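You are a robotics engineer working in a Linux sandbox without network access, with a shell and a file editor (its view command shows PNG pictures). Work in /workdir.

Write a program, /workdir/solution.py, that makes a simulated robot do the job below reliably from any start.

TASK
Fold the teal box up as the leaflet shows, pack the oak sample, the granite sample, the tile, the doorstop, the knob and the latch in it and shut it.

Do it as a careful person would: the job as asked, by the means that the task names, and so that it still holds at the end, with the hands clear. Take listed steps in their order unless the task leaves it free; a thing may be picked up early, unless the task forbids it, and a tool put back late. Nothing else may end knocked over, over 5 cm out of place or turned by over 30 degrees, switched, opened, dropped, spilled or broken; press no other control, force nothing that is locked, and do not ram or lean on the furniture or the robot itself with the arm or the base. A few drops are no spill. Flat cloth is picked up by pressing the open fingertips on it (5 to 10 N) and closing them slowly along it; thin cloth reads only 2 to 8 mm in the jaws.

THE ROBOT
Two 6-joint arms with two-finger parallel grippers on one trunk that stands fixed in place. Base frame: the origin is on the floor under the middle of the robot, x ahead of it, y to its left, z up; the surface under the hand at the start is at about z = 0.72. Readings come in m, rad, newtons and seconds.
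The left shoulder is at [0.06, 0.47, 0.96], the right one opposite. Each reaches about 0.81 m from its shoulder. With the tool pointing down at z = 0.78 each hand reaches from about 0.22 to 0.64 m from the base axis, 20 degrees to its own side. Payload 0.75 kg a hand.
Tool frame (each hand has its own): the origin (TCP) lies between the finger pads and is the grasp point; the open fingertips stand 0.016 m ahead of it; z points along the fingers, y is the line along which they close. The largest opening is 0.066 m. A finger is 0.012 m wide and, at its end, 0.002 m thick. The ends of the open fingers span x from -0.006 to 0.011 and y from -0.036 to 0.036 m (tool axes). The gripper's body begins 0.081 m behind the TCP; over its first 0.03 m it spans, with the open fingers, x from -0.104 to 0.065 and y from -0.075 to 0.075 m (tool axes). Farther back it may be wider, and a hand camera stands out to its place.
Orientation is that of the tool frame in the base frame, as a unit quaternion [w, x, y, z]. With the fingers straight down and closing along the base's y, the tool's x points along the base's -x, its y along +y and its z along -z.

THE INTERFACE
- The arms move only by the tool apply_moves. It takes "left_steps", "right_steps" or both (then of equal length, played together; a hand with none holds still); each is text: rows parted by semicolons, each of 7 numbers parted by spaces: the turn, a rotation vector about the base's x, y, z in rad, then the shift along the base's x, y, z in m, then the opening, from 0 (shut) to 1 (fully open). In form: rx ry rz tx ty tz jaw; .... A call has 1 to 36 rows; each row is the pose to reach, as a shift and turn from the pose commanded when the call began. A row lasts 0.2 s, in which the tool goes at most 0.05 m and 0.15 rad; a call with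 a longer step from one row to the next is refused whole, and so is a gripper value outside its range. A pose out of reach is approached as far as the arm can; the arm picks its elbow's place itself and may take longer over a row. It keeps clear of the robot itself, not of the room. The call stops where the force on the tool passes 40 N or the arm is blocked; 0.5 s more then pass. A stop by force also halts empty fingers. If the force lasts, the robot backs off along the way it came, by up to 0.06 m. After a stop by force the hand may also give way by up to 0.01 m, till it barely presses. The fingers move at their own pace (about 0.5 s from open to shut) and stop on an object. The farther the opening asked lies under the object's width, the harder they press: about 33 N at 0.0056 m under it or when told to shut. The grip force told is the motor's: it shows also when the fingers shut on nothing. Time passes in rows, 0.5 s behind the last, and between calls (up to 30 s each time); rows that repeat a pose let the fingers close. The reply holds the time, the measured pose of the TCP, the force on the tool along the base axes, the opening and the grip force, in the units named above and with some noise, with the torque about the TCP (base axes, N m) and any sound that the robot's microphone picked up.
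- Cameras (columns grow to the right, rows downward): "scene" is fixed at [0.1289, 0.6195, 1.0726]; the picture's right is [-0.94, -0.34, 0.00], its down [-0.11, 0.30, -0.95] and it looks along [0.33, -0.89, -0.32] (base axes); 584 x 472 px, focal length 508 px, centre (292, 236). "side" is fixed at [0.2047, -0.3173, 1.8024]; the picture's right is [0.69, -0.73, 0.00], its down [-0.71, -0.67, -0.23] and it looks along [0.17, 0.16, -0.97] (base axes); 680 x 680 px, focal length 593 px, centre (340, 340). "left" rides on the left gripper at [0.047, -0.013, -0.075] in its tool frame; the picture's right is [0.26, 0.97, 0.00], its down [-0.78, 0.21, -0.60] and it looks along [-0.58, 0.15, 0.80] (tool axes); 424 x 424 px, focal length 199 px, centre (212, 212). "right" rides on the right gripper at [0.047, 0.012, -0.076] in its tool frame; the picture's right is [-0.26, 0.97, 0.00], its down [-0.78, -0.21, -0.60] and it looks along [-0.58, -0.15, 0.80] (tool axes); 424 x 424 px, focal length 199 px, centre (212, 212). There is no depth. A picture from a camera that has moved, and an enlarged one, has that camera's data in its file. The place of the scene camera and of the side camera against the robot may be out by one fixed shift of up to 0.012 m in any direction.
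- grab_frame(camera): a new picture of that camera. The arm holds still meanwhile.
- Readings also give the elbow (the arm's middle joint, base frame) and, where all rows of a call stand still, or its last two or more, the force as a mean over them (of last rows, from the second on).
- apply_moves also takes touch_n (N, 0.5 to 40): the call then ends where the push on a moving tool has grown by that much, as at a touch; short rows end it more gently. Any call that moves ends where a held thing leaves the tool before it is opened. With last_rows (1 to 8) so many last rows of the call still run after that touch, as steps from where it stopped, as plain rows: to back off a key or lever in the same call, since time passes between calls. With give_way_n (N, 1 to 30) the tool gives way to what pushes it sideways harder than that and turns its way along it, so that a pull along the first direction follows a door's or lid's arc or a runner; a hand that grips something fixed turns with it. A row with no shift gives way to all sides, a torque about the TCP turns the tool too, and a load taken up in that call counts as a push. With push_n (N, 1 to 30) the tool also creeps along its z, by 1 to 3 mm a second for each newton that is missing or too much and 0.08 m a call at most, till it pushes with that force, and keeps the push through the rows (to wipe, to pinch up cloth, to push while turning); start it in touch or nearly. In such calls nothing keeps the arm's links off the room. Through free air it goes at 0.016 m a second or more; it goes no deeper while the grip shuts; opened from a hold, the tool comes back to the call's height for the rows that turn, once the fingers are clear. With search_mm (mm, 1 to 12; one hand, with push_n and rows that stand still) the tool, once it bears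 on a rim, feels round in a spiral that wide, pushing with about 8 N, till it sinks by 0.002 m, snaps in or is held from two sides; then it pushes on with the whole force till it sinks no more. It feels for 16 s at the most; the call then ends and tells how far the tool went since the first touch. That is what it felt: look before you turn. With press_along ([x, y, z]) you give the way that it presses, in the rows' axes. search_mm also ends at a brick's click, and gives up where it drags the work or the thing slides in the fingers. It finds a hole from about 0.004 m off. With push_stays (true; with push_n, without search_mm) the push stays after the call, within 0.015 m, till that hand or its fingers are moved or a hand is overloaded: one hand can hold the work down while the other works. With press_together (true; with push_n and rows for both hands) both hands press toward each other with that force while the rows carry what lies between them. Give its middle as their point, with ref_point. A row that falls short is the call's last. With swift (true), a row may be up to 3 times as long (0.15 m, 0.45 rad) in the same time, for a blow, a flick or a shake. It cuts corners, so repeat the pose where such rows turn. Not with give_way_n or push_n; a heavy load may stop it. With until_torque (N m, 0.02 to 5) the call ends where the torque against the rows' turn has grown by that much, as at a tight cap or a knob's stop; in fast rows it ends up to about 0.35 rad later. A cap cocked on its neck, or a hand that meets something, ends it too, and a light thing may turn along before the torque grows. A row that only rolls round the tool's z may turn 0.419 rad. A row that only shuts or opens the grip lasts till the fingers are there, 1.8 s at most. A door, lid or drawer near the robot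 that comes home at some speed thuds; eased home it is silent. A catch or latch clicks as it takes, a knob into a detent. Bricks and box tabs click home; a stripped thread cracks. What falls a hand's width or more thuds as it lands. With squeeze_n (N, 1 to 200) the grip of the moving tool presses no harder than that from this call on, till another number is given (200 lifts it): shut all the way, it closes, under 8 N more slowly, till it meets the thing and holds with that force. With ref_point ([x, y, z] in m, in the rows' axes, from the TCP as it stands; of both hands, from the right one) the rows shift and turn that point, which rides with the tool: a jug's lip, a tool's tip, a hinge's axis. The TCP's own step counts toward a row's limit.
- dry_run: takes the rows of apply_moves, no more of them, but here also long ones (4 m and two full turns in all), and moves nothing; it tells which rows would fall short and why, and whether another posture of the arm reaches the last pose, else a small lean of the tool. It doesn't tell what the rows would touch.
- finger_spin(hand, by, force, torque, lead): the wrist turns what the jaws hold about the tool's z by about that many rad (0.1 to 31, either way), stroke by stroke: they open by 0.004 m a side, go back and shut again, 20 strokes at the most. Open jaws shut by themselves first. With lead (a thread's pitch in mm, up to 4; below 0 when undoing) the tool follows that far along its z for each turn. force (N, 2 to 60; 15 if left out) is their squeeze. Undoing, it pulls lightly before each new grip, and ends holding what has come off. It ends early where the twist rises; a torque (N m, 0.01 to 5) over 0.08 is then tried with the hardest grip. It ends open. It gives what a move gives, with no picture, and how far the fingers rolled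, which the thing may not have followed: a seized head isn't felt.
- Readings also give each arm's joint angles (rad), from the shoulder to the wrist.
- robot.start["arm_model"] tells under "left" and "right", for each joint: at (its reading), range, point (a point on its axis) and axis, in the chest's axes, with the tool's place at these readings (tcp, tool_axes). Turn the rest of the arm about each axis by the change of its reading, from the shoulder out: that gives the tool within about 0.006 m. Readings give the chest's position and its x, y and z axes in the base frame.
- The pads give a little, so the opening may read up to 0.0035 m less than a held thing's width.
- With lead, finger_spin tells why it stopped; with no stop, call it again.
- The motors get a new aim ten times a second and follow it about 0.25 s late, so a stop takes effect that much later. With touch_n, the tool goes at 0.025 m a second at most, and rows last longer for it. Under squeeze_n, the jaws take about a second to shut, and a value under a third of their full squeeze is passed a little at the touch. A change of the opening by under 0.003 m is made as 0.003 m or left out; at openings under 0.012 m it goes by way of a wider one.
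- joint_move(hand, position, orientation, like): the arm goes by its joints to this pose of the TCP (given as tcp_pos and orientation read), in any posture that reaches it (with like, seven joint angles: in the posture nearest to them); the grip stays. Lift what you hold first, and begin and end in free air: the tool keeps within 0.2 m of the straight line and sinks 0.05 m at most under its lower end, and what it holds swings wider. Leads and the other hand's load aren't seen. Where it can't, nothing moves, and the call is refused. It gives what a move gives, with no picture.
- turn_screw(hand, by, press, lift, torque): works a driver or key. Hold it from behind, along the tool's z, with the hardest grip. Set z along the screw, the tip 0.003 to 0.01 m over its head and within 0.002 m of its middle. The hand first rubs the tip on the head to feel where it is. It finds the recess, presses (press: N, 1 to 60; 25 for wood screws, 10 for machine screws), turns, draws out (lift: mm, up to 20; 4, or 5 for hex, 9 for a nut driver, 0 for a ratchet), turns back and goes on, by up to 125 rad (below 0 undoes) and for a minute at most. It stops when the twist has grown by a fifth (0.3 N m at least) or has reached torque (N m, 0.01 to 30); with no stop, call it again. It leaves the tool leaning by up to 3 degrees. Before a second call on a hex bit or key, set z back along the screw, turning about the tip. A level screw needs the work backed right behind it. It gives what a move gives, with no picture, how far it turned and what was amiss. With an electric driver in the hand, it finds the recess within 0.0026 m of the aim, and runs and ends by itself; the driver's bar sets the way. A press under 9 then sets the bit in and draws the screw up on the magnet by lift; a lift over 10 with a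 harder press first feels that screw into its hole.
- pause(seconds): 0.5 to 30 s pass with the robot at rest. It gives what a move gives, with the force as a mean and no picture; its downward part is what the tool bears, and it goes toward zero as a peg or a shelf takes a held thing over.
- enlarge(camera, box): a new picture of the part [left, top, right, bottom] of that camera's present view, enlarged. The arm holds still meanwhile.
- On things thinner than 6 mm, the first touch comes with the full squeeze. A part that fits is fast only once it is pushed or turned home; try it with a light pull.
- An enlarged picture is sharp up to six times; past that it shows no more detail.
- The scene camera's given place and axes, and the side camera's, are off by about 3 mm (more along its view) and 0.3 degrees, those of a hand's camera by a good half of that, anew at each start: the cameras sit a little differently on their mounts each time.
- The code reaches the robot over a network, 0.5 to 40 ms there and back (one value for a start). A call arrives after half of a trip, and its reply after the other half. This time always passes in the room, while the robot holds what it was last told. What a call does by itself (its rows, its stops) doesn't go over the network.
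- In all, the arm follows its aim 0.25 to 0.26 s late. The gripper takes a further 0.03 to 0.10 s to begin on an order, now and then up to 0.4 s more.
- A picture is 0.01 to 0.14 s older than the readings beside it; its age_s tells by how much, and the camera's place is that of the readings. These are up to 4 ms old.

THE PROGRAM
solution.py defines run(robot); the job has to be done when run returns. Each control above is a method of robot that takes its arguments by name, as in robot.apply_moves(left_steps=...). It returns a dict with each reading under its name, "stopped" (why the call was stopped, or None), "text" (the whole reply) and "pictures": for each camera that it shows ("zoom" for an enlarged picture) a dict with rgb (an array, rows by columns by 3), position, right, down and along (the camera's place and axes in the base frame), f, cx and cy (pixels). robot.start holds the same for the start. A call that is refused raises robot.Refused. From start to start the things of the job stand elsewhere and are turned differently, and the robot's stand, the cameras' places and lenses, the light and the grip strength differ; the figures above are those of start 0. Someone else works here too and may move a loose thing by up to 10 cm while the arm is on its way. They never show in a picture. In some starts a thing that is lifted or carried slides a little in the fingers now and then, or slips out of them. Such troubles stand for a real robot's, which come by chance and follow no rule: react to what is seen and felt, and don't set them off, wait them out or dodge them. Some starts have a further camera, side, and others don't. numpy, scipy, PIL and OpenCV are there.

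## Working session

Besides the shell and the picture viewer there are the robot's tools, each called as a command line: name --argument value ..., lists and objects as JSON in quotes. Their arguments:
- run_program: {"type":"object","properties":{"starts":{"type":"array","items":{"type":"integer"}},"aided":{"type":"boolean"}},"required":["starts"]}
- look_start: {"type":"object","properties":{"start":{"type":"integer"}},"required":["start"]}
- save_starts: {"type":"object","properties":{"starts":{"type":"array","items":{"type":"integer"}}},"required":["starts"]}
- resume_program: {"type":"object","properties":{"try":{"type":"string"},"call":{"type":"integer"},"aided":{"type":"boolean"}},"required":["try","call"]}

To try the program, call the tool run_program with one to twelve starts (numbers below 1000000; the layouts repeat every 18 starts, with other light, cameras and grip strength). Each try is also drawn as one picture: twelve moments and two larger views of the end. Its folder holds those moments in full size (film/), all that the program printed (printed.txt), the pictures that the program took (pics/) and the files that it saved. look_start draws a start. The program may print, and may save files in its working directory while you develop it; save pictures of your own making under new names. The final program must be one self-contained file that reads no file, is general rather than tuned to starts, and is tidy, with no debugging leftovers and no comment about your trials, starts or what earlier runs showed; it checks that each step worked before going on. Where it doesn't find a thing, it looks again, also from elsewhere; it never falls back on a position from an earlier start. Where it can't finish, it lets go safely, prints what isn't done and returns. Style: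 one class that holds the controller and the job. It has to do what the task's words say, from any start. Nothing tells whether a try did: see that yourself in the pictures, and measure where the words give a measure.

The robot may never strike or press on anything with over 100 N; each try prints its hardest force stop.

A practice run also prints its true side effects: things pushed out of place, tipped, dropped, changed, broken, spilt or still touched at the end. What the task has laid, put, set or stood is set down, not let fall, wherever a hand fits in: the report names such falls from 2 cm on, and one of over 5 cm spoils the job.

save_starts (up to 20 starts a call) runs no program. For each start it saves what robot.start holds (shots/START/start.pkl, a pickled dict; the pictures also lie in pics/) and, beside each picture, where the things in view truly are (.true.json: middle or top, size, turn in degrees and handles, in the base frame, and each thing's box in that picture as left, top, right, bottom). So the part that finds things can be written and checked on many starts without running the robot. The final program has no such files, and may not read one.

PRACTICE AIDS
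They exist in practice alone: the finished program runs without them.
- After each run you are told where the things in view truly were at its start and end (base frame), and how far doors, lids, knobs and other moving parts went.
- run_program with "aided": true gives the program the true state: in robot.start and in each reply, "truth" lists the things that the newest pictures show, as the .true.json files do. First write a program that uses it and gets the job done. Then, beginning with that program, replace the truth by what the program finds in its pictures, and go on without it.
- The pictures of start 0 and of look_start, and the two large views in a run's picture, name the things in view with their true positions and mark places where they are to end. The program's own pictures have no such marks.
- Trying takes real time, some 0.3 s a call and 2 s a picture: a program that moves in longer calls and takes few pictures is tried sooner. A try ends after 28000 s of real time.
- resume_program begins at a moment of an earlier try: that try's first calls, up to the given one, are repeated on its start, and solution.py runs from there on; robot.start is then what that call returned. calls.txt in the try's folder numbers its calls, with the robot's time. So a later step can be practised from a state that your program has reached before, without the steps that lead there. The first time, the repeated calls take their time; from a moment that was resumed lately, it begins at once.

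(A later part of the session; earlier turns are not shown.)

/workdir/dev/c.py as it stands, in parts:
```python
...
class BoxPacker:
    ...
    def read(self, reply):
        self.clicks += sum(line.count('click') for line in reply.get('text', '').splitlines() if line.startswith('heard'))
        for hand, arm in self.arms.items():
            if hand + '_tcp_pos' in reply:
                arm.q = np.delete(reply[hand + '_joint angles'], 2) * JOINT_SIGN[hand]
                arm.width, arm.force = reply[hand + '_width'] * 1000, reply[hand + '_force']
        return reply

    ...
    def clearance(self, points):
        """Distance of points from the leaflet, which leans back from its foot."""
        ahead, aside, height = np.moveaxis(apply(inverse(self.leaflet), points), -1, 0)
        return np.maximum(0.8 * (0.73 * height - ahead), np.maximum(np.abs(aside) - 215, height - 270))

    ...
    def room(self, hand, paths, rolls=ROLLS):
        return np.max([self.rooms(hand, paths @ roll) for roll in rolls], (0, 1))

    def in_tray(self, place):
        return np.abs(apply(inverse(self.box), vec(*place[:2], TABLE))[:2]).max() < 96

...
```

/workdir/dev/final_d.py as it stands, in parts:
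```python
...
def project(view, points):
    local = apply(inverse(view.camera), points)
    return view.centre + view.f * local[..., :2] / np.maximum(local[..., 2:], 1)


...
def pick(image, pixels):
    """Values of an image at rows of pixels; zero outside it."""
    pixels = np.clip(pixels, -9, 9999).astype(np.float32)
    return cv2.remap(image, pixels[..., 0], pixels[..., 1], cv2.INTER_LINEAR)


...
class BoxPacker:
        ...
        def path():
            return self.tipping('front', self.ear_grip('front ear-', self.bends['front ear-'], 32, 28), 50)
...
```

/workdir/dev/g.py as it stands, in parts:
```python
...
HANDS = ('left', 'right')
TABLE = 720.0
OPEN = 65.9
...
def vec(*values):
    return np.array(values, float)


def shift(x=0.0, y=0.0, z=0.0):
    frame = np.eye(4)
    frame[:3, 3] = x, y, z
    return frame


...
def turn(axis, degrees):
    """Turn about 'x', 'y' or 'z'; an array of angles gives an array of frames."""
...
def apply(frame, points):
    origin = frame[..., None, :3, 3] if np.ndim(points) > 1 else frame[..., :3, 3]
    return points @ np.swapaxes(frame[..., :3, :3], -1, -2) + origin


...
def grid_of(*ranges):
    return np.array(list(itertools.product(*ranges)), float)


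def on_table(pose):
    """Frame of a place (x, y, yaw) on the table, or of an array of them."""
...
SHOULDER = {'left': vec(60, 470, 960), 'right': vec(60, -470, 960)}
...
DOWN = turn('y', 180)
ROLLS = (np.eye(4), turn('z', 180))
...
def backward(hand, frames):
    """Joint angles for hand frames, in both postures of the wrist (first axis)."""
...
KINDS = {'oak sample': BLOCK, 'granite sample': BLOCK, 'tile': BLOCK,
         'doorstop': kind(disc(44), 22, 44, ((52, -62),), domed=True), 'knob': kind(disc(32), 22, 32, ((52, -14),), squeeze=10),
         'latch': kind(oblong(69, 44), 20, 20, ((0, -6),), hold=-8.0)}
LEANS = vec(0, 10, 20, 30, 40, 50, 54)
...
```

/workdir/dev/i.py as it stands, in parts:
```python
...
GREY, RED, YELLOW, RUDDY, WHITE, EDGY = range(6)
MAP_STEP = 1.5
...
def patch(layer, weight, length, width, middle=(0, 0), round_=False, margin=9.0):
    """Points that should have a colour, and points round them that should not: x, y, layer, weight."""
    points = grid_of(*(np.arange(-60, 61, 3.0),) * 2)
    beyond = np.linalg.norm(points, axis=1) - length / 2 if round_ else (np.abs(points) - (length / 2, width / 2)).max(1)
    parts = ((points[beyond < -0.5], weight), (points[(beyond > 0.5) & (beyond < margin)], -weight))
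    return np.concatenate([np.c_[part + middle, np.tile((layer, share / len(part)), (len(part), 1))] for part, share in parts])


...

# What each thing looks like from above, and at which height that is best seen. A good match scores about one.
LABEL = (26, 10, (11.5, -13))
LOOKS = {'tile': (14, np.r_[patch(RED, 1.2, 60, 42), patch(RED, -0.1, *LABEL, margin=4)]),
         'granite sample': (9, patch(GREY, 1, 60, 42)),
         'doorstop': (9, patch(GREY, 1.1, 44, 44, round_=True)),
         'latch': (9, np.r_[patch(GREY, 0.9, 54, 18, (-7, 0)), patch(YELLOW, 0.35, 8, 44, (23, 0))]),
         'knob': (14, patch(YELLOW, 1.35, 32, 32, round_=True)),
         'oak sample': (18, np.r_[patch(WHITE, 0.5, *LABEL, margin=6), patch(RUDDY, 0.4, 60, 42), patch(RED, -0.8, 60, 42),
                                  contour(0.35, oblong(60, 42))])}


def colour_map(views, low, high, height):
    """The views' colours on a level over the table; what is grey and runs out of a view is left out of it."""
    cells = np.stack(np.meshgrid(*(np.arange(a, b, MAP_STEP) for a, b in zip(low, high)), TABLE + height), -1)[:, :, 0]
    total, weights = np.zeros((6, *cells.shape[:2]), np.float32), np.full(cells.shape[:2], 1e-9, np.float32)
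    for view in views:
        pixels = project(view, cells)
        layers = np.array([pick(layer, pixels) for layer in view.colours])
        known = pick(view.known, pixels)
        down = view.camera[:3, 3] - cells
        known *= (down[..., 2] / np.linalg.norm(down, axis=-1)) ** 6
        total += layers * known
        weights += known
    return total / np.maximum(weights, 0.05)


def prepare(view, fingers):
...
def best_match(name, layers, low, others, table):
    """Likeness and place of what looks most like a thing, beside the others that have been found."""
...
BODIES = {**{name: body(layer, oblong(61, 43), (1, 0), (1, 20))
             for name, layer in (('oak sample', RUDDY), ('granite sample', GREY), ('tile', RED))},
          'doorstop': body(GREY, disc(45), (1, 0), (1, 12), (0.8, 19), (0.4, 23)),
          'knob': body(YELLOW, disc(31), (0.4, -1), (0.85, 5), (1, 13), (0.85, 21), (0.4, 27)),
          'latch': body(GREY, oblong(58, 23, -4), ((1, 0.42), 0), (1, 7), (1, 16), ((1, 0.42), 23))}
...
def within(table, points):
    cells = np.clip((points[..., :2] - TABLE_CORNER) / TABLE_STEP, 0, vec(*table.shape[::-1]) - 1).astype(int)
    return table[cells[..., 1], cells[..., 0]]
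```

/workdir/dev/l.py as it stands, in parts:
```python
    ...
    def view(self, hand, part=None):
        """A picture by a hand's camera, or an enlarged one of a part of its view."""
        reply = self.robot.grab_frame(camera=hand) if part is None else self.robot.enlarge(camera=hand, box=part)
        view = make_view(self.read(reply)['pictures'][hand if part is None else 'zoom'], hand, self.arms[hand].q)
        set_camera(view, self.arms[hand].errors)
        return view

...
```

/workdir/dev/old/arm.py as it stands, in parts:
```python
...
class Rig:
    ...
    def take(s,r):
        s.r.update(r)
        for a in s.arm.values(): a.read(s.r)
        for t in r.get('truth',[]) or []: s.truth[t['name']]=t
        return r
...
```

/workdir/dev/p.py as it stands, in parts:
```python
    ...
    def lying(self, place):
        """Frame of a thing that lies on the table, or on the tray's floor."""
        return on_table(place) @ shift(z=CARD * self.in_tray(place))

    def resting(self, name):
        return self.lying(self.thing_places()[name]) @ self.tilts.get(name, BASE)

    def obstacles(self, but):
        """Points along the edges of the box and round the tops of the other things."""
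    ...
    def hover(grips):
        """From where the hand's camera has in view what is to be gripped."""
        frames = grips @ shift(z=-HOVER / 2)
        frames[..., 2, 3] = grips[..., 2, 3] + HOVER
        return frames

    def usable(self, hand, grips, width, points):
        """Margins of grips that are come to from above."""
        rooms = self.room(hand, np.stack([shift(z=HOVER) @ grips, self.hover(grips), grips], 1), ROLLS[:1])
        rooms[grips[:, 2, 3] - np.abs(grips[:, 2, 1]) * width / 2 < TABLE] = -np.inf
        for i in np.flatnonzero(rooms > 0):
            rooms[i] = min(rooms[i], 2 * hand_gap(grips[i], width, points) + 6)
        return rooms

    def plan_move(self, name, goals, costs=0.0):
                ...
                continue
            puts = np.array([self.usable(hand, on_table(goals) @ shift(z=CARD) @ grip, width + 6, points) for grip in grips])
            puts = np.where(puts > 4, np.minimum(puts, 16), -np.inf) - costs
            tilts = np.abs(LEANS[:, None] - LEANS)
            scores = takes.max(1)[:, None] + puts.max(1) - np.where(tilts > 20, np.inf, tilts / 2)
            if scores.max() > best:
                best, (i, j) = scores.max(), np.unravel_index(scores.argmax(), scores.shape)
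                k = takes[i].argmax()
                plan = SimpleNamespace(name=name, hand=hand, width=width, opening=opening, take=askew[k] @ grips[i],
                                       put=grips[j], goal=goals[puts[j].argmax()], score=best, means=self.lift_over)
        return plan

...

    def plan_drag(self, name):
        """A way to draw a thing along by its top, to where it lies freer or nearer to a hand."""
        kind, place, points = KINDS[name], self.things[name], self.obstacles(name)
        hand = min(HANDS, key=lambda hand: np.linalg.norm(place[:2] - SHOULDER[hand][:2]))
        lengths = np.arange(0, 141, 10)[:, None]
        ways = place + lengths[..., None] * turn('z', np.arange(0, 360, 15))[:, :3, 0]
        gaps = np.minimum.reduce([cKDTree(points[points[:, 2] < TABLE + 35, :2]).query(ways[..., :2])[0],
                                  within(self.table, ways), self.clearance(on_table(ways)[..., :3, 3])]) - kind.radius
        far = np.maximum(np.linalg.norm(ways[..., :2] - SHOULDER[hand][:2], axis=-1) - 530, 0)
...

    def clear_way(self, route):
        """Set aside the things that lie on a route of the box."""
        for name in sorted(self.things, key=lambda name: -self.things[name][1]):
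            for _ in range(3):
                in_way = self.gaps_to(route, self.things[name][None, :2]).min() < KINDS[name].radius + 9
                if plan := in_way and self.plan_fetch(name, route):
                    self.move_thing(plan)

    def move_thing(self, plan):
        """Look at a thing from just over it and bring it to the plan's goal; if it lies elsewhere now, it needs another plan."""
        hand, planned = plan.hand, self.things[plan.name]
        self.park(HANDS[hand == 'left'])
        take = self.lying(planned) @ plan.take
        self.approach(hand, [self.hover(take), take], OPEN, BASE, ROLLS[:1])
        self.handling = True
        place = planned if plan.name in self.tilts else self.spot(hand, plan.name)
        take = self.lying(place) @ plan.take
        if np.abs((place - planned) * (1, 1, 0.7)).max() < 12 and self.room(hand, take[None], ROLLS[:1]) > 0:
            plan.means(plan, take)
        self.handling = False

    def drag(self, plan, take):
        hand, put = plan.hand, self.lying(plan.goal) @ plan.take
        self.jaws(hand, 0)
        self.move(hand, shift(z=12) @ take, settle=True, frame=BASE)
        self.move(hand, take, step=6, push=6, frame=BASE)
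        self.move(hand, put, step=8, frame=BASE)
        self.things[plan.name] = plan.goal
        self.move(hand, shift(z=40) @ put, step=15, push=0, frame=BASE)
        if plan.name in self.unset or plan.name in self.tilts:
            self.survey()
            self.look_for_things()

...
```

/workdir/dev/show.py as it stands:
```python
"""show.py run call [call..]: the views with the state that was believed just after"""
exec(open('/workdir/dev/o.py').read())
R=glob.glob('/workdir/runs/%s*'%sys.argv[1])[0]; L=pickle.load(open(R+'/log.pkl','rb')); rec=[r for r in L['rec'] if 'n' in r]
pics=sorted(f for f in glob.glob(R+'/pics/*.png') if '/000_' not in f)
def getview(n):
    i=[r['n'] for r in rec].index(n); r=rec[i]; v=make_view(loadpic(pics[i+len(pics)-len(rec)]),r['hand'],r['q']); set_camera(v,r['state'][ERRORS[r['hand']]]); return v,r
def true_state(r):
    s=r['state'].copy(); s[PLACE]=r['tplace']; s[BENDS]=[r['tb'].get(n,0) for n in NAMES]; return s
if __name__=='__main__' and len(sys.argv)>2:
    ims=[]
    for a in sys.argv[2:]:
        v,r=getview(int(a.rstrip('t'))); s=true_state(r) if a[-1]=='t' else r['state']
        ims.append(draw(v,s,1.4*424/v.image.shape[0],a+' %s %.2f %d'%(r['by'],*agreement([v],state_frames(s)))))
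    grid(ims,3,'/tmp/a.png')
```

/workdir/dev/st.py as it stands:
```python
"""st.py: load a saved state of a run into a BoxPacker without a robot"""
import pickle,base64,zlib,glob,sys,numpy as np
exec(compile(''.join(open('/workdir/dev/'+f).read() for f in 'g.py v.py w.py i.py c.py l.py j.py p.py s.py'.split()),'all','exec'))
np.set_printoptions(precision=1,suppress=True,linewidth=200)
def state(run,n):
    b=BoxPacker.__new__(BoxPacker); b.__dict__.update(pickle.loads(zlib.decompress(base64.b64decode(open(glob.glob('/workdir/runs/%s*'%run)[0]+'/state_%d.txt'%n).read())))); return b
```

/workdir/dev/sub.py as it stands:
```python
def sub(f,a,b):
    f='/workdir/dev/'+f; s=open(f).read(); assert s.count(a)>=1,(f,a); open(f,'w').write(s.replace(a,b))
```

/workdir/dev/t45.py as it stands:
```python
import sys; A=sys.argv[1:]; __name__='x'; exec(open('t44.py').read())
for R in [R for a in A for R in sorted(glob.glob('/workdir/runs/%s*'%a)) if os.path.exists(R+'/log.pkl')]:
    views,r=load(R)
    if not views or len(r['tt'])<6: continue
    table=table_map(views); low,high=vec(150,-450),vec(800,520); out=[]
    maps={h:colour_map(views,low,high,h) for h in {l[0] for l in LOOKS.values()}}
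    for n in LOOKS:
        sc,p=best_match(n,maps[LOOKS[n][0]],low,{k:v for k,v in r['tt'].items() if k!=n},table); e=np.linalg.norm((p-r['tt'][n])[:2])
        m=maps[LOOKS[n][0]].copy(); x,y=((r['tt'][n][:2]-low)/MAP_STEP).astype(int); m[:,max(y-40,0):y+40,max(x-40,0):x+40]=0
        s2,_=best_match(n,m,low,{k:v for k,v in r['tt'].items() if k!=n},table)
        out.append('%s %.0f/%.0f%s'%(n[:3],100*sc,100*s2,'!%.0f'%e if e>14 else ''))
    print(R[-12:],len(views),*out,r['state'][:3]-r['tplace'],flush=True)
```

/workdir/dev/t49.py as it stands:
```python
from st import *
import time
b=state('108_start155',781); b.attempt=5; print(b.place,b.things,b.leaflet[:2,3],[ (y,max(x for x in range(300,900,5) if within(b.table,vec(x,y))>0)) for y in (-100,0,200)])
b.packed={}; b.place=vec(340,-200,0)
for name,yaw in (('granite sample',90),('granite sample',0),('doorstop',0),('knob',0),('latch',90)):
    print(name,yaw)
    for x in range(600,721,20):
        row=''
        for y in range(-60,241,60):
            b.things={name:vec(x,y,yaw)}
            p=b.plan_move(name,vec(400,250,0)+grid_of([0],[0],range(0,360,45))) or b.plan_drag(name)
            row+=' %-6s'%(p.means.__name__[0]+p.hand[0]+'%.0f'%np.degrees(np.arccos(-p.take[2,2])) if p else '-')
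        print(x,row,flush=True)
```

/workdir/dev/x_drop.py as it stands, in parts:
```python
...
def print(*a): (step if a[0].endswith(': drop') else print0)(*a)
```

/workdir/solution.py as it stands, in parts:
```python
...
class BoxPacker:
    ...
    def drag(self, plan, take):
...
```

View /tmp/a.png

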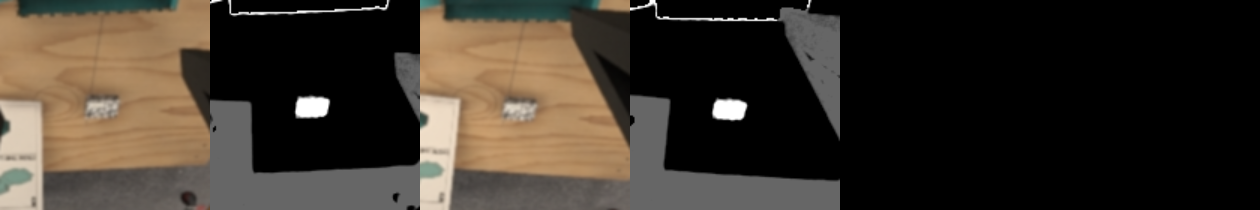

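```bash
cd /workdir/dev; sed -i "s#^pics=sorted(f for f in glob.glob(R+'/pics/\*.png') if '/000_' not in f)#pics=sorted((f for f in glob.glob(R+'/pics/*.png') if '/000_' not in f),key=lambda f:int(os.path.basename(f).split('_')[0]))#" show.py; cat > t51.py <<'E'
import sys; A=sys.argv[1:]; __name__='x'
for run in A:
    sys.argv[1:]=[run]; exec(open('show.py').read()); name='granite sample'; out=[]; table=np.full((340,200),100.)
    for r in rec:
        if r['by'] not in('seek','look_for_things') or len(out)>11: continue
        v,r=getview(r['n']); t=r['tt'][name]; x,y=project(v,vec(*t[:2],TABLE+10)); d=v.camera[:3,3]-vec(*t[:2],TABLE); a=np.degrees(np.arccos(d[2]/np.linalg.norm(d)))
        if not(40<x<380 and 40<y<380) or a>58 or a<25: continue
        prepare(v,L['fingers'][v.hand]); low=t[:2]-62; sc,p=best_match(name,colour_map([v],low,low+124,LOOKS[name][0]),low,{},table); e=p-t; e[2]=(e[2]+90)%180-90
        if sc>.3: out.append('%s%.0f:%.0f[%.0f %.0f %.0f]'%(r['by'][0],a,100*sc,*e))
    print(run[-3:],*out)
E
python3 t51.py 109_start155 108_start153 108_start154; cat > /tmp/e.py <<'E'
import sys; sys.path.insert(0,'.')
from sub import sub
sub('i.py','''def colour_map(views, low, high, height):
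    """The views' colours on a level over the table; what is grey and runs out of a view is left out of it."""
    cells = np.stack(np.meshgrid(*(np.arange(a, b, MAP_STEP) for a, b in zip(low, high)), TABLE + height), -1)[:, :, 0]
''','''def colour_map(views, low, high, heights):
    """The colours that the views show on all these levels over the table; what is grey and runs out of a view is left out."""
    cells = np.stack(np.meshgrid(*(np.arange(a, b, MAP_STEP) for a, b in zip(low, high)), TABLE + vec(*heights)), -1)
''')
sub('i.py','''        pixels = project(view, cells)
        layers = np.array([pick(layer, pixels) for layer in view.colours])
        known = pick(view.known, pixels)
        down = view.camera[:3, 3] - cells
''','''        levels = [project(view, cells[:, :, i]) for i in range(len(heights))]
        layers = np.min([[pick(layer, pixels) for layer in view.colours] for pixels in levels], 0)
        known = pick(view.known, levels[0])
        down = view.camera[:3, 3] - cells[:, :, 0]
''')
sub('i.py',"at which height that is best seen","at which heights that is best seen")
sub('i.py',"'tile': (14,","'tile': ((14,),"); sub('i.py',"'granite sample': (9,","'granite sample': ((16, 3),"); sub('i.py',"'doorstop': (9,","'doorstop': ((9,),")
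sub('i.py',"'latch': (9,","'latch': ((9,),"); sub('i.py',"'knob': (14,","'knob': ((14,),"); sub('i.py',"""'oak sample': (18, np.r_[patch(WHITE, 0.5, *LABEL, margin=6), patch(RUDDY, 0.4, 60, 42), patch(RED, -0.8, 60, 42),
                                  contour""","""'oak sample': ((18,), np.r_[patch(WHITE, 0.5, *LABEL, margin=6), patch(RUDDY, 0.4, 60, 42), patch(RED, -0.8, 60, 42),
                                     contour""")
E
python3 /tmp/e.py; python3 t51.py 109_start155 108_start153 108_start154;  python3 t45.py 108 | cut -c1-100
```

```text
155 s36:72[2 4 89] l46:76[3 -1 1] l44:75[4 0 1] l47:70[7 -8 -1] l42:69[4 4 85] l47:74[4 1 1] l41:72[7 7 3] l44:69[6 5 4] l44:75[7 -4 2] l45:69[8 6 -90] l44:69[4 5 88] l45:67[1 -20 85]
153 l38:79[6 -12 -0] l45:78[6 -15 -1] l44:76[6 -5 -2] l41:84[4 -5 -1] l47:73[9 -13 4] l45:75[6 -17 -2] s38:87[5 -1 -1] l25:93[2 -1 -0] l25:94[3 -0 -1] l35:73[2 -4 -1] l25:88[3 1 -1] l25:93[3 -0 -0]
154 l30:95[-2 5 1] l38:78[-6 10 2]
155 s36:97[1 -5 -1] l46:89[-1 -2 -2] l44:90[1 -0 -1] l47:90[4 -7 1] l42:97[3 -7 1] l47:88[1 0 -3] l41:94[4 6 -0] l44:94[2 3 -1] l44:91[4 -4 1] l45:91[7 -4 2] l44:95[3 -5 2] l45:96[0 -6 0]
153 l38:96[4 -10 -2] l45:92[4 -12 -2] l44:91[2 -7 -1] l41:92[1 -6 -0] l47:91[6 -10 1] l45:93[3 -12 -2] s38:92[0 -3 -1] l25:98[1 -2 -1] l25:97[2 -1 -1] l35:98[1 -8 -0] l25:94[2 0 -1] l25:97[2 -1 -1]
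154 l30:95[-3 5 1] l38:97[-7 6 2]
108_start153 16 til 93/0 gra 88/0 doo 91/52 lat 87/47 kno 108/0 oak 88/48 [-4.9 -3.  -0.4]
108_start154 17 til 94/0 gra 94/0 doo 88/55 lat 84/31 kno 99/25 oak 80/51 [-4.4  5.6  0.2]
108_start155 17 til 87/0 gra 87/0 doo 91/44 lat 76/29 kno 91/41 oak 82/42 [-4.3 -0.1 -0.2]
108_start156 17 til 94/0!16 gra 95/48 doo 92/53 lat 90/28 kno 98/0 oak 73/48 [11.5 10.4  0.8]
108_start158 17 til 76/0 gra 94/0 doo 93/57 lat 87/50 kno 98/27 oak 80/41 [ 3.2 -1.1 -0. ]
108_start162 26 til 80/0!16 gra 79/0 doo 77/52 lat 73/42 kno 78/0 oak 58/43 [-0.6  6.5  0.2]
```

```bash
cd /workdir/dev; cat > t52.py <<'E'
import sys; A=sys.argv[1:]; __name__='x'; import collections; RES=collections.defaultdict(list)
OPT={'tile':[(14,),(16,3),(16,8)],'latch':[(9,),(13,5),(16,3)],'doorstop':[(9,),(12,3)],'granite sample':[(9,),(16,3)]}
for run in A:
    sys.argv[1:]=[run]; exec(open('show.py').read()); table=np.full((340,200),100.); cnt=collections.Counter()
    for r in rec:
      if r['by'] not in('seek','look_for_things'): continue
      v,r=getview(r['n']); prepare(v,L['fingers'][v.hand])
      for name in OPT:
        t=r['tt'][name]; x,y=project(v,vec(*t[:2],TABLE+10)); d=v.camera[:3,3]-vec(*t[:2],TABLE); a=np.degrees(np.arccos(d[2]/np.linalg.norm(d)))
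        if not(60<x<360 and 60<y<360) or a>50 or cnt[name,r['by']]>5 or min(np.linalg.norm((t-p)[:2]) for k,p in r['tt'].items() if k!=name)<80: continue
        low=t[:2]-62; res=[best_match(name,colour_map([v],low,low+124,h),low,{},table) for h in OPT[name]]
        if max(s for s,p in res)<.6: continue
        cnt[name,r['by']]+=1
        for h,(sc,p) in zip(OPT[name],res):
            e=p-t; e[:2]-=(r['state'][:2]-r['tplace'][:2]); m=360 if name=='latch' else 180; e[2]=(e[2]+m/2)%m-m/2; RES[name,h].append((sc,np.hypot(*e[:2]),abs(e[2])*(name!='doorstop')))
np.set_printoptions(precision=2)
for k,l in RES.items(): l=np.array(l); print(k,len(l),'score',np.percentile(l[:,0],[0,10,50]),'pos',np.percentile(l[:,1],[50,90]),'yaw',np.percentile(l[:,2],[50,90,100]))
E
python3 t52.py 108_start153 108_start154 108_start155 108_start156 108_start158 108_start162
```

```text
('tile', (14,)) 41 score [0.65 0.83 0.99] pos [ 5.33 12.18] yaw [ 1.18  8.6  38.74]
('tile', (16, 3)) 41 score [0.71 0.85 0.98] pos [ 6.07 10.17] yaw [1.39 4.7  7.01]
('tile', (16, 8)) 41 score [0.82 0.87 1.  ] pos [ 5.11 11.15] yaw [1.18 4.88 6.54]
('doorstop', (9,)) 28 score [0.87 0.89 0.94] pos [3.43 7.73] yaw [0. 0. 0.]
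('doorstop', (12, 3)) 28 score [0.78 0.82 0.89] pos [3.68 7.98] yaw [0. 0. 0.]
('latch', (9,)) 34 score [0.77 0.85 0.95] pos [ 5.92 10.31] yaw [  0.55   1.33 178.49]
('latch', (13, 5)) 34 score [0.69 0.76 0.91] pos [ 5.59 10.54] yaw [  0.61   1.85 179.77]
('latch', (16, 3)) 34 score [0.48 0.61 0.81] pos [ 5.6  17.48] yaw [  0.82 178.47 179.14]
('granite sample', (9,)) 35 score [0.67 0.74 0.93] pos [ 5.75 14.12] yaw [ 0.86  2.35 86.76]
('granite sample', (16, 3)) 35 score [0.91 0.92 0.97] pos [ 4.03 10.61] yaw [0.58 1.55 2.34]
```

```bash
cd /workdir/dev; cat > /tmp/e.py <<'E'
import sys,re; sys.path.insert(0,'.')
from sub import sub
sub('i.py',"'tile': ((14,),","'tile': ((16, 8),")
s=open('p.py').read(); a=s.index("    def plan_drag("); b=s.index("    def clear_way(")
s=s[:a]+'''    def top_of(self, name):
        """Height at which a fingertip meets a thing from above."""
        if name not in self.tilts:
            return KINDS[name].height
        skin = apply(self.tilts[name], BODIES[name].skin)
        return skin[np.argsort(np.hypot(skin[:, 0] - KINDS[name].hold, skin[:, 1]))[:14], 2].max() - 4

    def drag_goal(self, name, hand, points):
        """A place that a thing can be drawn to and where it lies freer or nearer to a hand, if there is one."""
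        place, lengths = self.things[name], np.arange(0, 141, 10)[:, None]
        ways = place + lengths[..., None] * turn('z', np.arange(0, 360, 15))[:, :3, 0]
        gaps = np.minimum.reduce([cKDTree(points[points[:, 2] < TABLE + 35, :2]).query(ways[..., :2])[0],
                                  within(self.table, ways), self.clearance(on_table(ways)[..., :3, 3])]) - KINDS[name].radius
        far = np.maximum(np.linalg.norm(ways[..., :2] - SHOULDER[hand][:2], axis=-1) - 530, 0)
        clear = np.minimum.accumulate(gaps) > min(gaps[0, 0], 4) - 1
        merits = np.where(clear, np.minimum(gaps, 35) - far / 3 - lengths / 12, -np.inf)
        if self.top_of(name) > 30:  # one that stands on its edge or leans is drawn over sideways, away from the walls
            outward = np.linalg.norm(ways[..., :2] - self.place[:2], axis=-1) * (-2 if self.in_tray(place) else 2)
            merits = outward + np.abs((ways - place) @ self.resting(name)[:3, 2]) + 5 * np.minimum(within(self.table, ways), 70)
            merits = np.where(lengths == 40, merits, -np.inf)
        return ways.reshape(-1, 3)[merits.argmax()] if merits.max() > merits[0, 0] + 3 else None

    def plan_drag(self, name):
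        """A way to draw a thing along by its top; the hand may right itself as it comes in."""
        kind, place, points = KINDS[name], self.things[name], self.obstacles(name)
        hand = min(HANDS, key=lambda hand: np.linalg.norm(place[:2] - SHOULDER[hand][:2]))
        goal = self.drag_goal(name, hand, points)
        if goal is None:
            return None
        headings, leans, rolls, nearer, righting = grid_of(range(0, 360, 10), LEANS, (90, -90), (0, 7, 14, 21), (0, 0.6)).T
        spots = shift(kind.hold, 0, self.top_of(name)) @ turn('z', headings)
        spots[:, :3, 3] += nearer[:, None] * spots[:, :3, 0]
        on_top = nearer < 8 if kind.round else np.abs(spots[:, 1, 3]) < kind.grips[0][1] / 2 - 4
        tips = np.stack([spots @ turn('y', leans * (1 - share * righting)) @ DOWN @ turn('z', rolls)
                         for share in np.linspace(0, 1, 5)], 1)
        paths = on_table(np.linspace(place, goal, 5)) @ tips
        rooms = np.minimum.reduce([self.room(hand, np.concatenate([self.hover(paths[:, :1]), paths], 1), ROLLS[:1]),
                                   *(self.usable(hand, paths[:, end], 0, points) for end in (0, -1))])
        scores = np.where(on_top & (rooms > 2), np.minimum(rooms, 16) - leans / 3 - nearer - righting, -np.inf)
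        i = scores.argmax()
        return None if np.isinf(scores[i]) else SimpleNamespace(
            name=name, hand=hand, take=tips[i, 0], onward=paths[i], put=tips[i, -1], goal=goal, score=scores[i], means=self.drag)

'''+s[b:]
open('p.py','w').write(s)
sub('p.py',"hand, put = plan.hand, self.lying(plan.goal) @ plan.take","hand, put = plan.hand, self.lying(plan.goal) @ plan.put")
sub('p.py',"[self.hover(take), take], OPEN","[self.hover(take), take, *plan.onward], OPEN")
sub('p.py',"take=askew[k] @ grips[i],\n","take=askew[k] @ grips[i], onward=[],\n")
E
python3 /tmp/e.py; time python3 t49.py 2>&1| head -9; cat > /tmp/t.py <<'E'
from st import *
b=state('108_start155',781)
for d in ((0,0,0),(-3,-10,90),(0,-10,90),(-6,-6,90),(4,-8,90)):
    b.things={'granite sample':vec(643.5,11,-3.9)+d}; p=b.plan_drag('granite sample'); print(p and (p.hand,p.score,p.take[:3,3],p.goal,backward(p.hand,p.onward)[:,[0,-1]].round(2).tolist()))
E
python3 - </tmp/t.py;  ./mk dev bend_wing 108_start155 781
```

```text
[339.6 -43.2   4.9] {'granite sample': array([643.5,  11. ,  -3.9])} [ 605.  -303.2] [(-100, 845), (0, 850), (200, 855)]
granite sample 90
600  dr30   dl50   ll40   ll30   ll20   ll0   
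620  dr40   dl50   ll54   ll30   ll30   ll20  
640  dr40   dl54   dl50   ll54   ll30   ll30  
660  dr50   -      dl50   ll54   ll30   ll20  
680  dr54   -      dl54   dl50   ll50   ll30  
700  -      -      -      dl50   ll54   ll40  
720  -      -      -      dl54   dl50   ll54  
('left', np.float64(-22.36425135184176), array([-6.1,  3.5, 18. ]), array([544.5, 110. ,  -3.9]), [[[-0.69, 1.2, 0.89, 0.6, 0.14, -2.22], [-0.65, 0.83, 1.74, 3.0, 0.38, 1.66]], [[-0.69, 1.2, 0.89, -2.54, -0.14, 0.92], [-0.65, 0.83, 1.74, -0.14, -0.38, -1.48]]])
('left', np.float64(-26.716012944910577), array([ 9. , 10.7, 18. ]), array([541.5, 100. ,  86.1]), [[[-0.65, 1.19, 0.91, -0.76, 0.14, -0.75], [-0.6, 0.83, 1.75, -2.79, 0.4, 1.34]], [[-0.65, 1.19, 0.91, 2.38, -0.14, 2.39], [-0.6, 0.83, 1.75, 0.35, -0.4, -1.8]]])
('left', np.float64(-28.738197634076393), array([ 7. , 12.1, 18. ]), array([544.5, 100. ,  86.1]), [[[-0.7, 1.2, 0.89, 0.68, 0.14, -2.31], [-0.67, 0.83, 1.75, 2.96, 0.38, 1.69]], [[-0.7, 1.2, 0.89, -2.46, -0.14, 0.83], [-0.67, 0.83, 1.75, -0.18, -0.38, -1.45]]])
('left', np.float64(-21.509372305535877), array([ 3.5,  6.1, 18. ]), array([538.5, 104. ,  86.1]), [[[-0.7, 1.2, 0.89, 0.68, 0.14, -2.31], [-0.67, 0.83, 1.75, 2.96, 0.38, 1.69]], [[-0.7, 1.2, 0.89, -2.46, -0.14, 0.83], [-0.67, 0.83, 1.75, -0.18, -0.38, -1.45]]])
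('left', np.float64(-31.03039431140244), array([13.5, 16.1, 18. ]), array([548.5, 102. ,  86.1]), [[[-0.64, 1.18, 0.93, -0.87, 0.14, -0.63], [-0.58, 0.83, 1.76, -2.76, 0.41, 1.33]], [[-0.64, 1.18, 0.93, 2.28, -0.14, 2.51], [-0.58, 0.83, 1.76, 0.38, -0.41, -1.81]]])
real	0m8.847s
user	0m8.073s
sys	0m0.631s
```

```bash
cd /workdir/dev; sed -i 's/- nearer - righting, -np.inf/- nearer + 10 * righting, -np.inf/; s/(0, 7, 14, 21), (0, 0.6))/(0, 7, 14, 21), (0, 0.7))/' p.py; python3 - </tmp/t.py | cut -c1-210;  ./mk dev bend_wing 108_start155 781
```

```text
('left', np.float64(-15.364251351841759), array([-6.1,  3.5, 18. ]), array([544.5, 110. ,  -3.9]), [[[-0.69, 1.2, 0.89, 0.6, 0.14, -2.22], [-0.64, 0.93, 1.16, 0.02, 0.77, -1.63]], [[-0.69, 1.2, 0.89, -2.54, -0.
('left', np.float64(-19.21917617398786), array([ 9. , 10.7, 18. ]), array([541.5, 100. ,  86.1]), [[[-0.65, 1.19, 0.91, -0.74, 0.13, 2.37], [-0.64, 0.92, 1.18, -0.05, 0.76, 1.72]], [[-0.65, 1.19, 0.91, 2.4, -0.
('left', np.float64(-21.738197634076393), array([ 7. , 12.1, 18. ]), array([544.5, 100. ,  86.1]), [[[-0.7, 1.2, 0.89, 0.68, 0.14, -2.31], [-0.66, 0.92, 1.17, 0.03, 0.77, -1.65]], [[-0.7, 1.2, 0.89, -2.46, -0.1
('left', np.float64(-14.509372305535877), array([ 3.5,  6.1, 18. ]), array([538.5, 104. ,  86.1]), [[[-0.7, 1.2, 0.89, 0.68, 0.14, -2.31], [-0.66, 0.92, 1.17, 0.03, 0.77, -1.65]], [[-0.7, 1.2, 0.89, -2.46, -0.1
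('left', np.float64(-23.54831294568298), array([13.5, 16.1, 18. ]), array([548.5, 102. ,  86.1]), [[[-0.64, 1.18, 0.94, -0.85, 0.13, 2.49], [-0.63, 0.91, 1.2, -0.05, 0.76, 1.74]], [[-0.64, 1.18, 0.94, 2.29, -0.
```

resume_program --try "108_start155" --call 781 --aided true

```text
start 155: the program ran to its end; ended at 1619 s after 109 calls; force stops 0; side effects: none; picture: runs/110_start155/film.png
truly, at the start (base frame, m): teal box middle [0.365, -0.251, 0.721], turned 151.0 degrees; oak sample middle [0.39, 0.074, 0.729], turned 87.0 degrees; teal box inside top [0.364, -0.253, 0.723], turned 151.0 degrees; granite sample middle [0.578, -0.038, 0.729], turned -91.0 degrees; tile middle [0.417, 0.19, 0.729], turned -106.0 degrees; doorstop middle [0.28, 0.011, 0.731], turned 17.0 degrees; knob middle [0.53, 0.16, 0.731], turned 85.0 degrees; latch middle [0.268, 0.098, 0.73], turned 92.0 degrees; teal box left side middle [0.472, -0.309, 0.721], turned to 0.0 degrees (shut 90.0, open 0.0); teal box front wall middle [0.426, -0.14, 0.721], turned to -0.0 degrees (shut 90.0, open 0.0); teal box wall top middle [0.439, -0.116, 0.721], turned to -0.0 degrees (shut 90.0, open 0.0); teal box left front ear middle [0.532, -0.197, 0.721], turned to -0.0 degrees (shut 90.0, open 0.0); teal box back wall middle [0.305, -0.362, 0.721], turned to -0.0 degrees (shut 90.0, open 0.0); teal box right side middle [0.259, -0.193, 0.721], turned to 0.0 degrees (shut 90.0, open 0.0); teal box inner wall middle [0.452, -0.092, 0.721], turned to 0.0 degrees (shut 90.0, open 0.0); teal box left back ear middle [0.411, -0.419, 0.721], turned to 0.0 degrees (shut 90.0, open 0.0)
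truly, at the end (base frame, m): teal box middle [0.344, -0.038, 0.721], turned -175.0 degrees; oak sample middle [0.299, 0.015, 0.732], turned 79.0 degrees; teal box inside top [0.344, -0.04, 0.723], turned -175.0 degrees; granite sample middle [0.385, 0.005, 0.732], turned -83.0 degrees; tile middle [0.311, -0.112, 0.732], turned 93.0 degrees; doorstop middle [0.402, -0.089, 0.734], turned 125.0 degrees; knob middle [0.395, -0.053, 0.734], turned 3.0 degrees; latch middle [0.344, -0.039, 0.733], turned -84.0 degrees; teal box right back ear middle [0.284, -0.145, 0.746], turned to 84.5 degrees (shut 90.0, open 0.0); teal box right side middle [0.247, -0.047, 0.746], turned to 89.0 degrees (shut 90.0, open 0.0); teal box wall top middle [0.335, 0.06, 0.771], turned to 88.2 degrees (shut 90.0, open 0.0); teal box left back ear middle [0.422, -0.129, 0.746], turned to 90.2 degrees (shut 90.0, open 0.0); teal box back wall middle [0.355, -0.162, 0.731], turned to 22.4 degrees (shut 90.0, open 0.0); teal box lid middle [0.365, -0.275, 0.773], turned to -2.3 degrees (shut 90.0, open 0.0); teal box left side middle [0.44, -0.029, 0.746], turned to 89.2 degrees (shut 90.0, open 0.0); teal box inner wall middle [0.335, 0.056, 0.747], turned to 91.0 degrees (shut 90.0, open 0.0)
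truly, parts that move: teal box left side turns from 90 (shut) to 0 (open) degrees: 0 at the start, 0 to 89.2 on the way, 89.2 at the end; teal box front wall turns from 90 (shut) to 0 (open) degrees: -0 at the start, -0 to 89.4 on the way, 89.4 at the end; teal box wall top turns from 90 (shut) to 0 (open) degrees: -0 at the start, -0 to 88.2 on the way, 88.2 at the end; teal box left front ear turns from 90 (shut) to 0 (open) degrees: -0 at the start, -0 to -0 on the way, -0 at the end; teal box back wall turns from 90 (shut) to 0 (open) degrees: -0 at the start, -0 to 22.5 on the way, 22.4 at the end; teal box right side turns from 90 (shut) to 0 (open) degrees: 0 at the start, 0 to 89 on the way, 89 at the end; teal box inner wall turns from 90 (shut) to 0 (open) degrees: 0 at the start, 0 to 91 on the way, 91 at the end; teal box left back ear turns from 90 (shut) to 0 (open) degrees: 0 at the start, 0 to 90.2 on the way, 90.2 at the end
807 pack did not work: the granite sample is not where it was
890 END calls 890 t 0 cpu 25 {'oak ': '-40 57 12', 'gran': '45 39 12', 'tile': '-39 -71 12', 'door': '53 -56 14', 'knob': '49 -19 14', 'latc': '0 -1 13'} front 89 back 22 lid -2 tuck 0 w+ 0 w- 0
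```

```bash
cd /workdir/dev; cat ../runs/110_start155/full.txt | cut -c1-200 | head -60
```

```text
== 781 pack 
   785 spot granite sample by[-4.3 -11.6 -86.8] err[0.1 -5.6 -0.7]
781 pack  gran:l[0 -6 -1] | 
== 785 pack 
   790 spot granite sample by[0.1 7.6 -1.2] err[0.2 2.0 -1.9]
785 pack  gran:r[0 2 -2] | 
== 790 pack 
   795 spot granite sample by[1.2 -8.0 1.0] err[1.3 -6.0 -0.9]
790 pack  gran:l[1 -6 -1] | 
== 795 pack 
   800 spot granite sample by[-1.6 7.1 -1.0] err[-0.3 1.1 -1.9]
    801 r jaws 0 w0.0 e[-1 3 2] F[-4 -2 2] box[3 0 1 0] 
    804 r move w0.0 e[0 -1 -1] F[-7 -6 2] box[3 0 1 0] 
    805 r move w0.0 e[2 2 4] F[1 1 8] box[3 0 1 0] 
    806 r move w0.0 e[-7 -5 -8] F[7 6 -3] box[3 0 1 0] 
    807 r move w0.0 e[2 2 8] F[1 1 -4] box[3 0 1 0] 
795 pack  gran:r[0 1 -2] w0.0 | 
== 807 pack 
    812 r move w65.8 e[-2 -4 0] F[7 6 -3] box[3 0 1 0] 
    814 r move w65.8 e[3 2 -1] F[-7 -5 1] box[3 0 1 0] 
pack did not work: the granite sample is not where it was
    815 r move w65.8 e[2 1 8] F[2 1 -3] box[3 0 1 0] 
   820 survey at[337 -45 5] by[-3 -2 -0] err[-6.3 -1.9 -1.2] agree[0.98 0.98] rim 81/88 inner 98/91 be+ 93/90 be- 90/85
807 pack  (820 err[-6 -2 -1] rim 81/88 a[0.98 0.98]) things gran[1 -4 -0] oak [-15 -15 16] knob[-3 -1] tile[-6 -1 1] latc[-3 0 0] door[-2 -0] | 
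== 855 pack 
   858 spot granite sample by[-3.3 3.9 0.7] err[-2.0 -0.3 0.4]
    859 r jaws 0 w0.0 e[-3 -2 -9] F[0 0 1] box[6 1 1 0] 
    860 r move w0.0 e[0 -1 -0] F[-7 -6 2] box[6 1 1 0] 
    861 r move w0.0 e[2 3 3] F[-5 -3 10] box[6 1 1 0] 
    862 r move w0.0 e[0 -2 3] F[7 6 2] box[6 1 1 0] 
    863 r move w0.0 e[2 4 7] F[0 0 -3] box[6 1 1 0] 
855 pack  gran:r[-2 0 0] w0.0 | 
== 863 pack 
   867 spot granite sample by[10.1 0.3 7.3] err[-0.9 -2.9 -1.0]
    871 r move w65.9 e[4 1 1] F[-7 -7 2] box[6 1 1 0] 
    874 r move w65.9 e[1 -1 0] F[-8 -6 1] box[6 1 1 0] 
    875 r jaws 0 w59.5 e[2 0 -0] F[4 3 6] box[6 1 1 0] 
    876 r move w59.4 e[0 0 -0] F[2 2 -5] box[6 1 1 0] 
    882 r move w59.4 e[1 0 -1] F[3 4 -5] box[6 1 1 0] 
    883 r move w59.4 e[4 1 1] F[-3 -4 5] box[8 3 0 0]  knob(51 -13)
    884 r jaws 68 w65.4 e[4 1 1] F[-2 -5 5] box[8 6 0 0]  knob(51 -17)
    885 r move w65.9 e[1 2 2] F[1 0 -4] box[8 6 0 0]  gran(45 39)
   890 survey at[340 -40 4] by[3 5 -0] err[-4.3 -1.8 -0.6] agree[0.99 0.99] rim 81/88 inner 98/91 be+ 93/90 be- 90/84
863 pack  gran:r[-1 -3 -1] w59.5 (890 err[-4 -2 -1] rim 81/88 a[0.99 0.99]) | 
END calls 890 t 0 cpu 25 {'oak ': '-40 57 12', 'gran': '45 39 12', 'tile': '-39 -71 12', 'door': '53 -56 14', 'knob': '49 -19 14', 'latc': '0 -1 13'} front 89 back 22 lid -2 tuck 0 w+ 0 w- 0
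```

```bash
cd /workdir/dev; grep -n "MOST_TRIES" *.py | grep -v final; sed -i 's/^MOST_TRIES = .*/MOST_TRIES = 13/' g.py w.py i.py v.py; grep -n "^MOST_TRIES" ?.py; ./mk final; cp ../solution.py final_e.py; mkdir -p keep_e; cp ?.py keep_e/; grep -n "truth\|pickle\|open(" ../solution.py; awk 'length>132' ../solution.py | cut -c1-60; wc -l ../solution.py; python3 -m pyflakes ../solution.py 2>&1 | head
```

```text
g.py:21:MOST_TRIES = 10
s.py:175:                if self.attempt >= MOST_TRIES:
g.py:21:MOST_TRIES = 13
2226 ../solution.py
python3.13: No module named pyflakes
```

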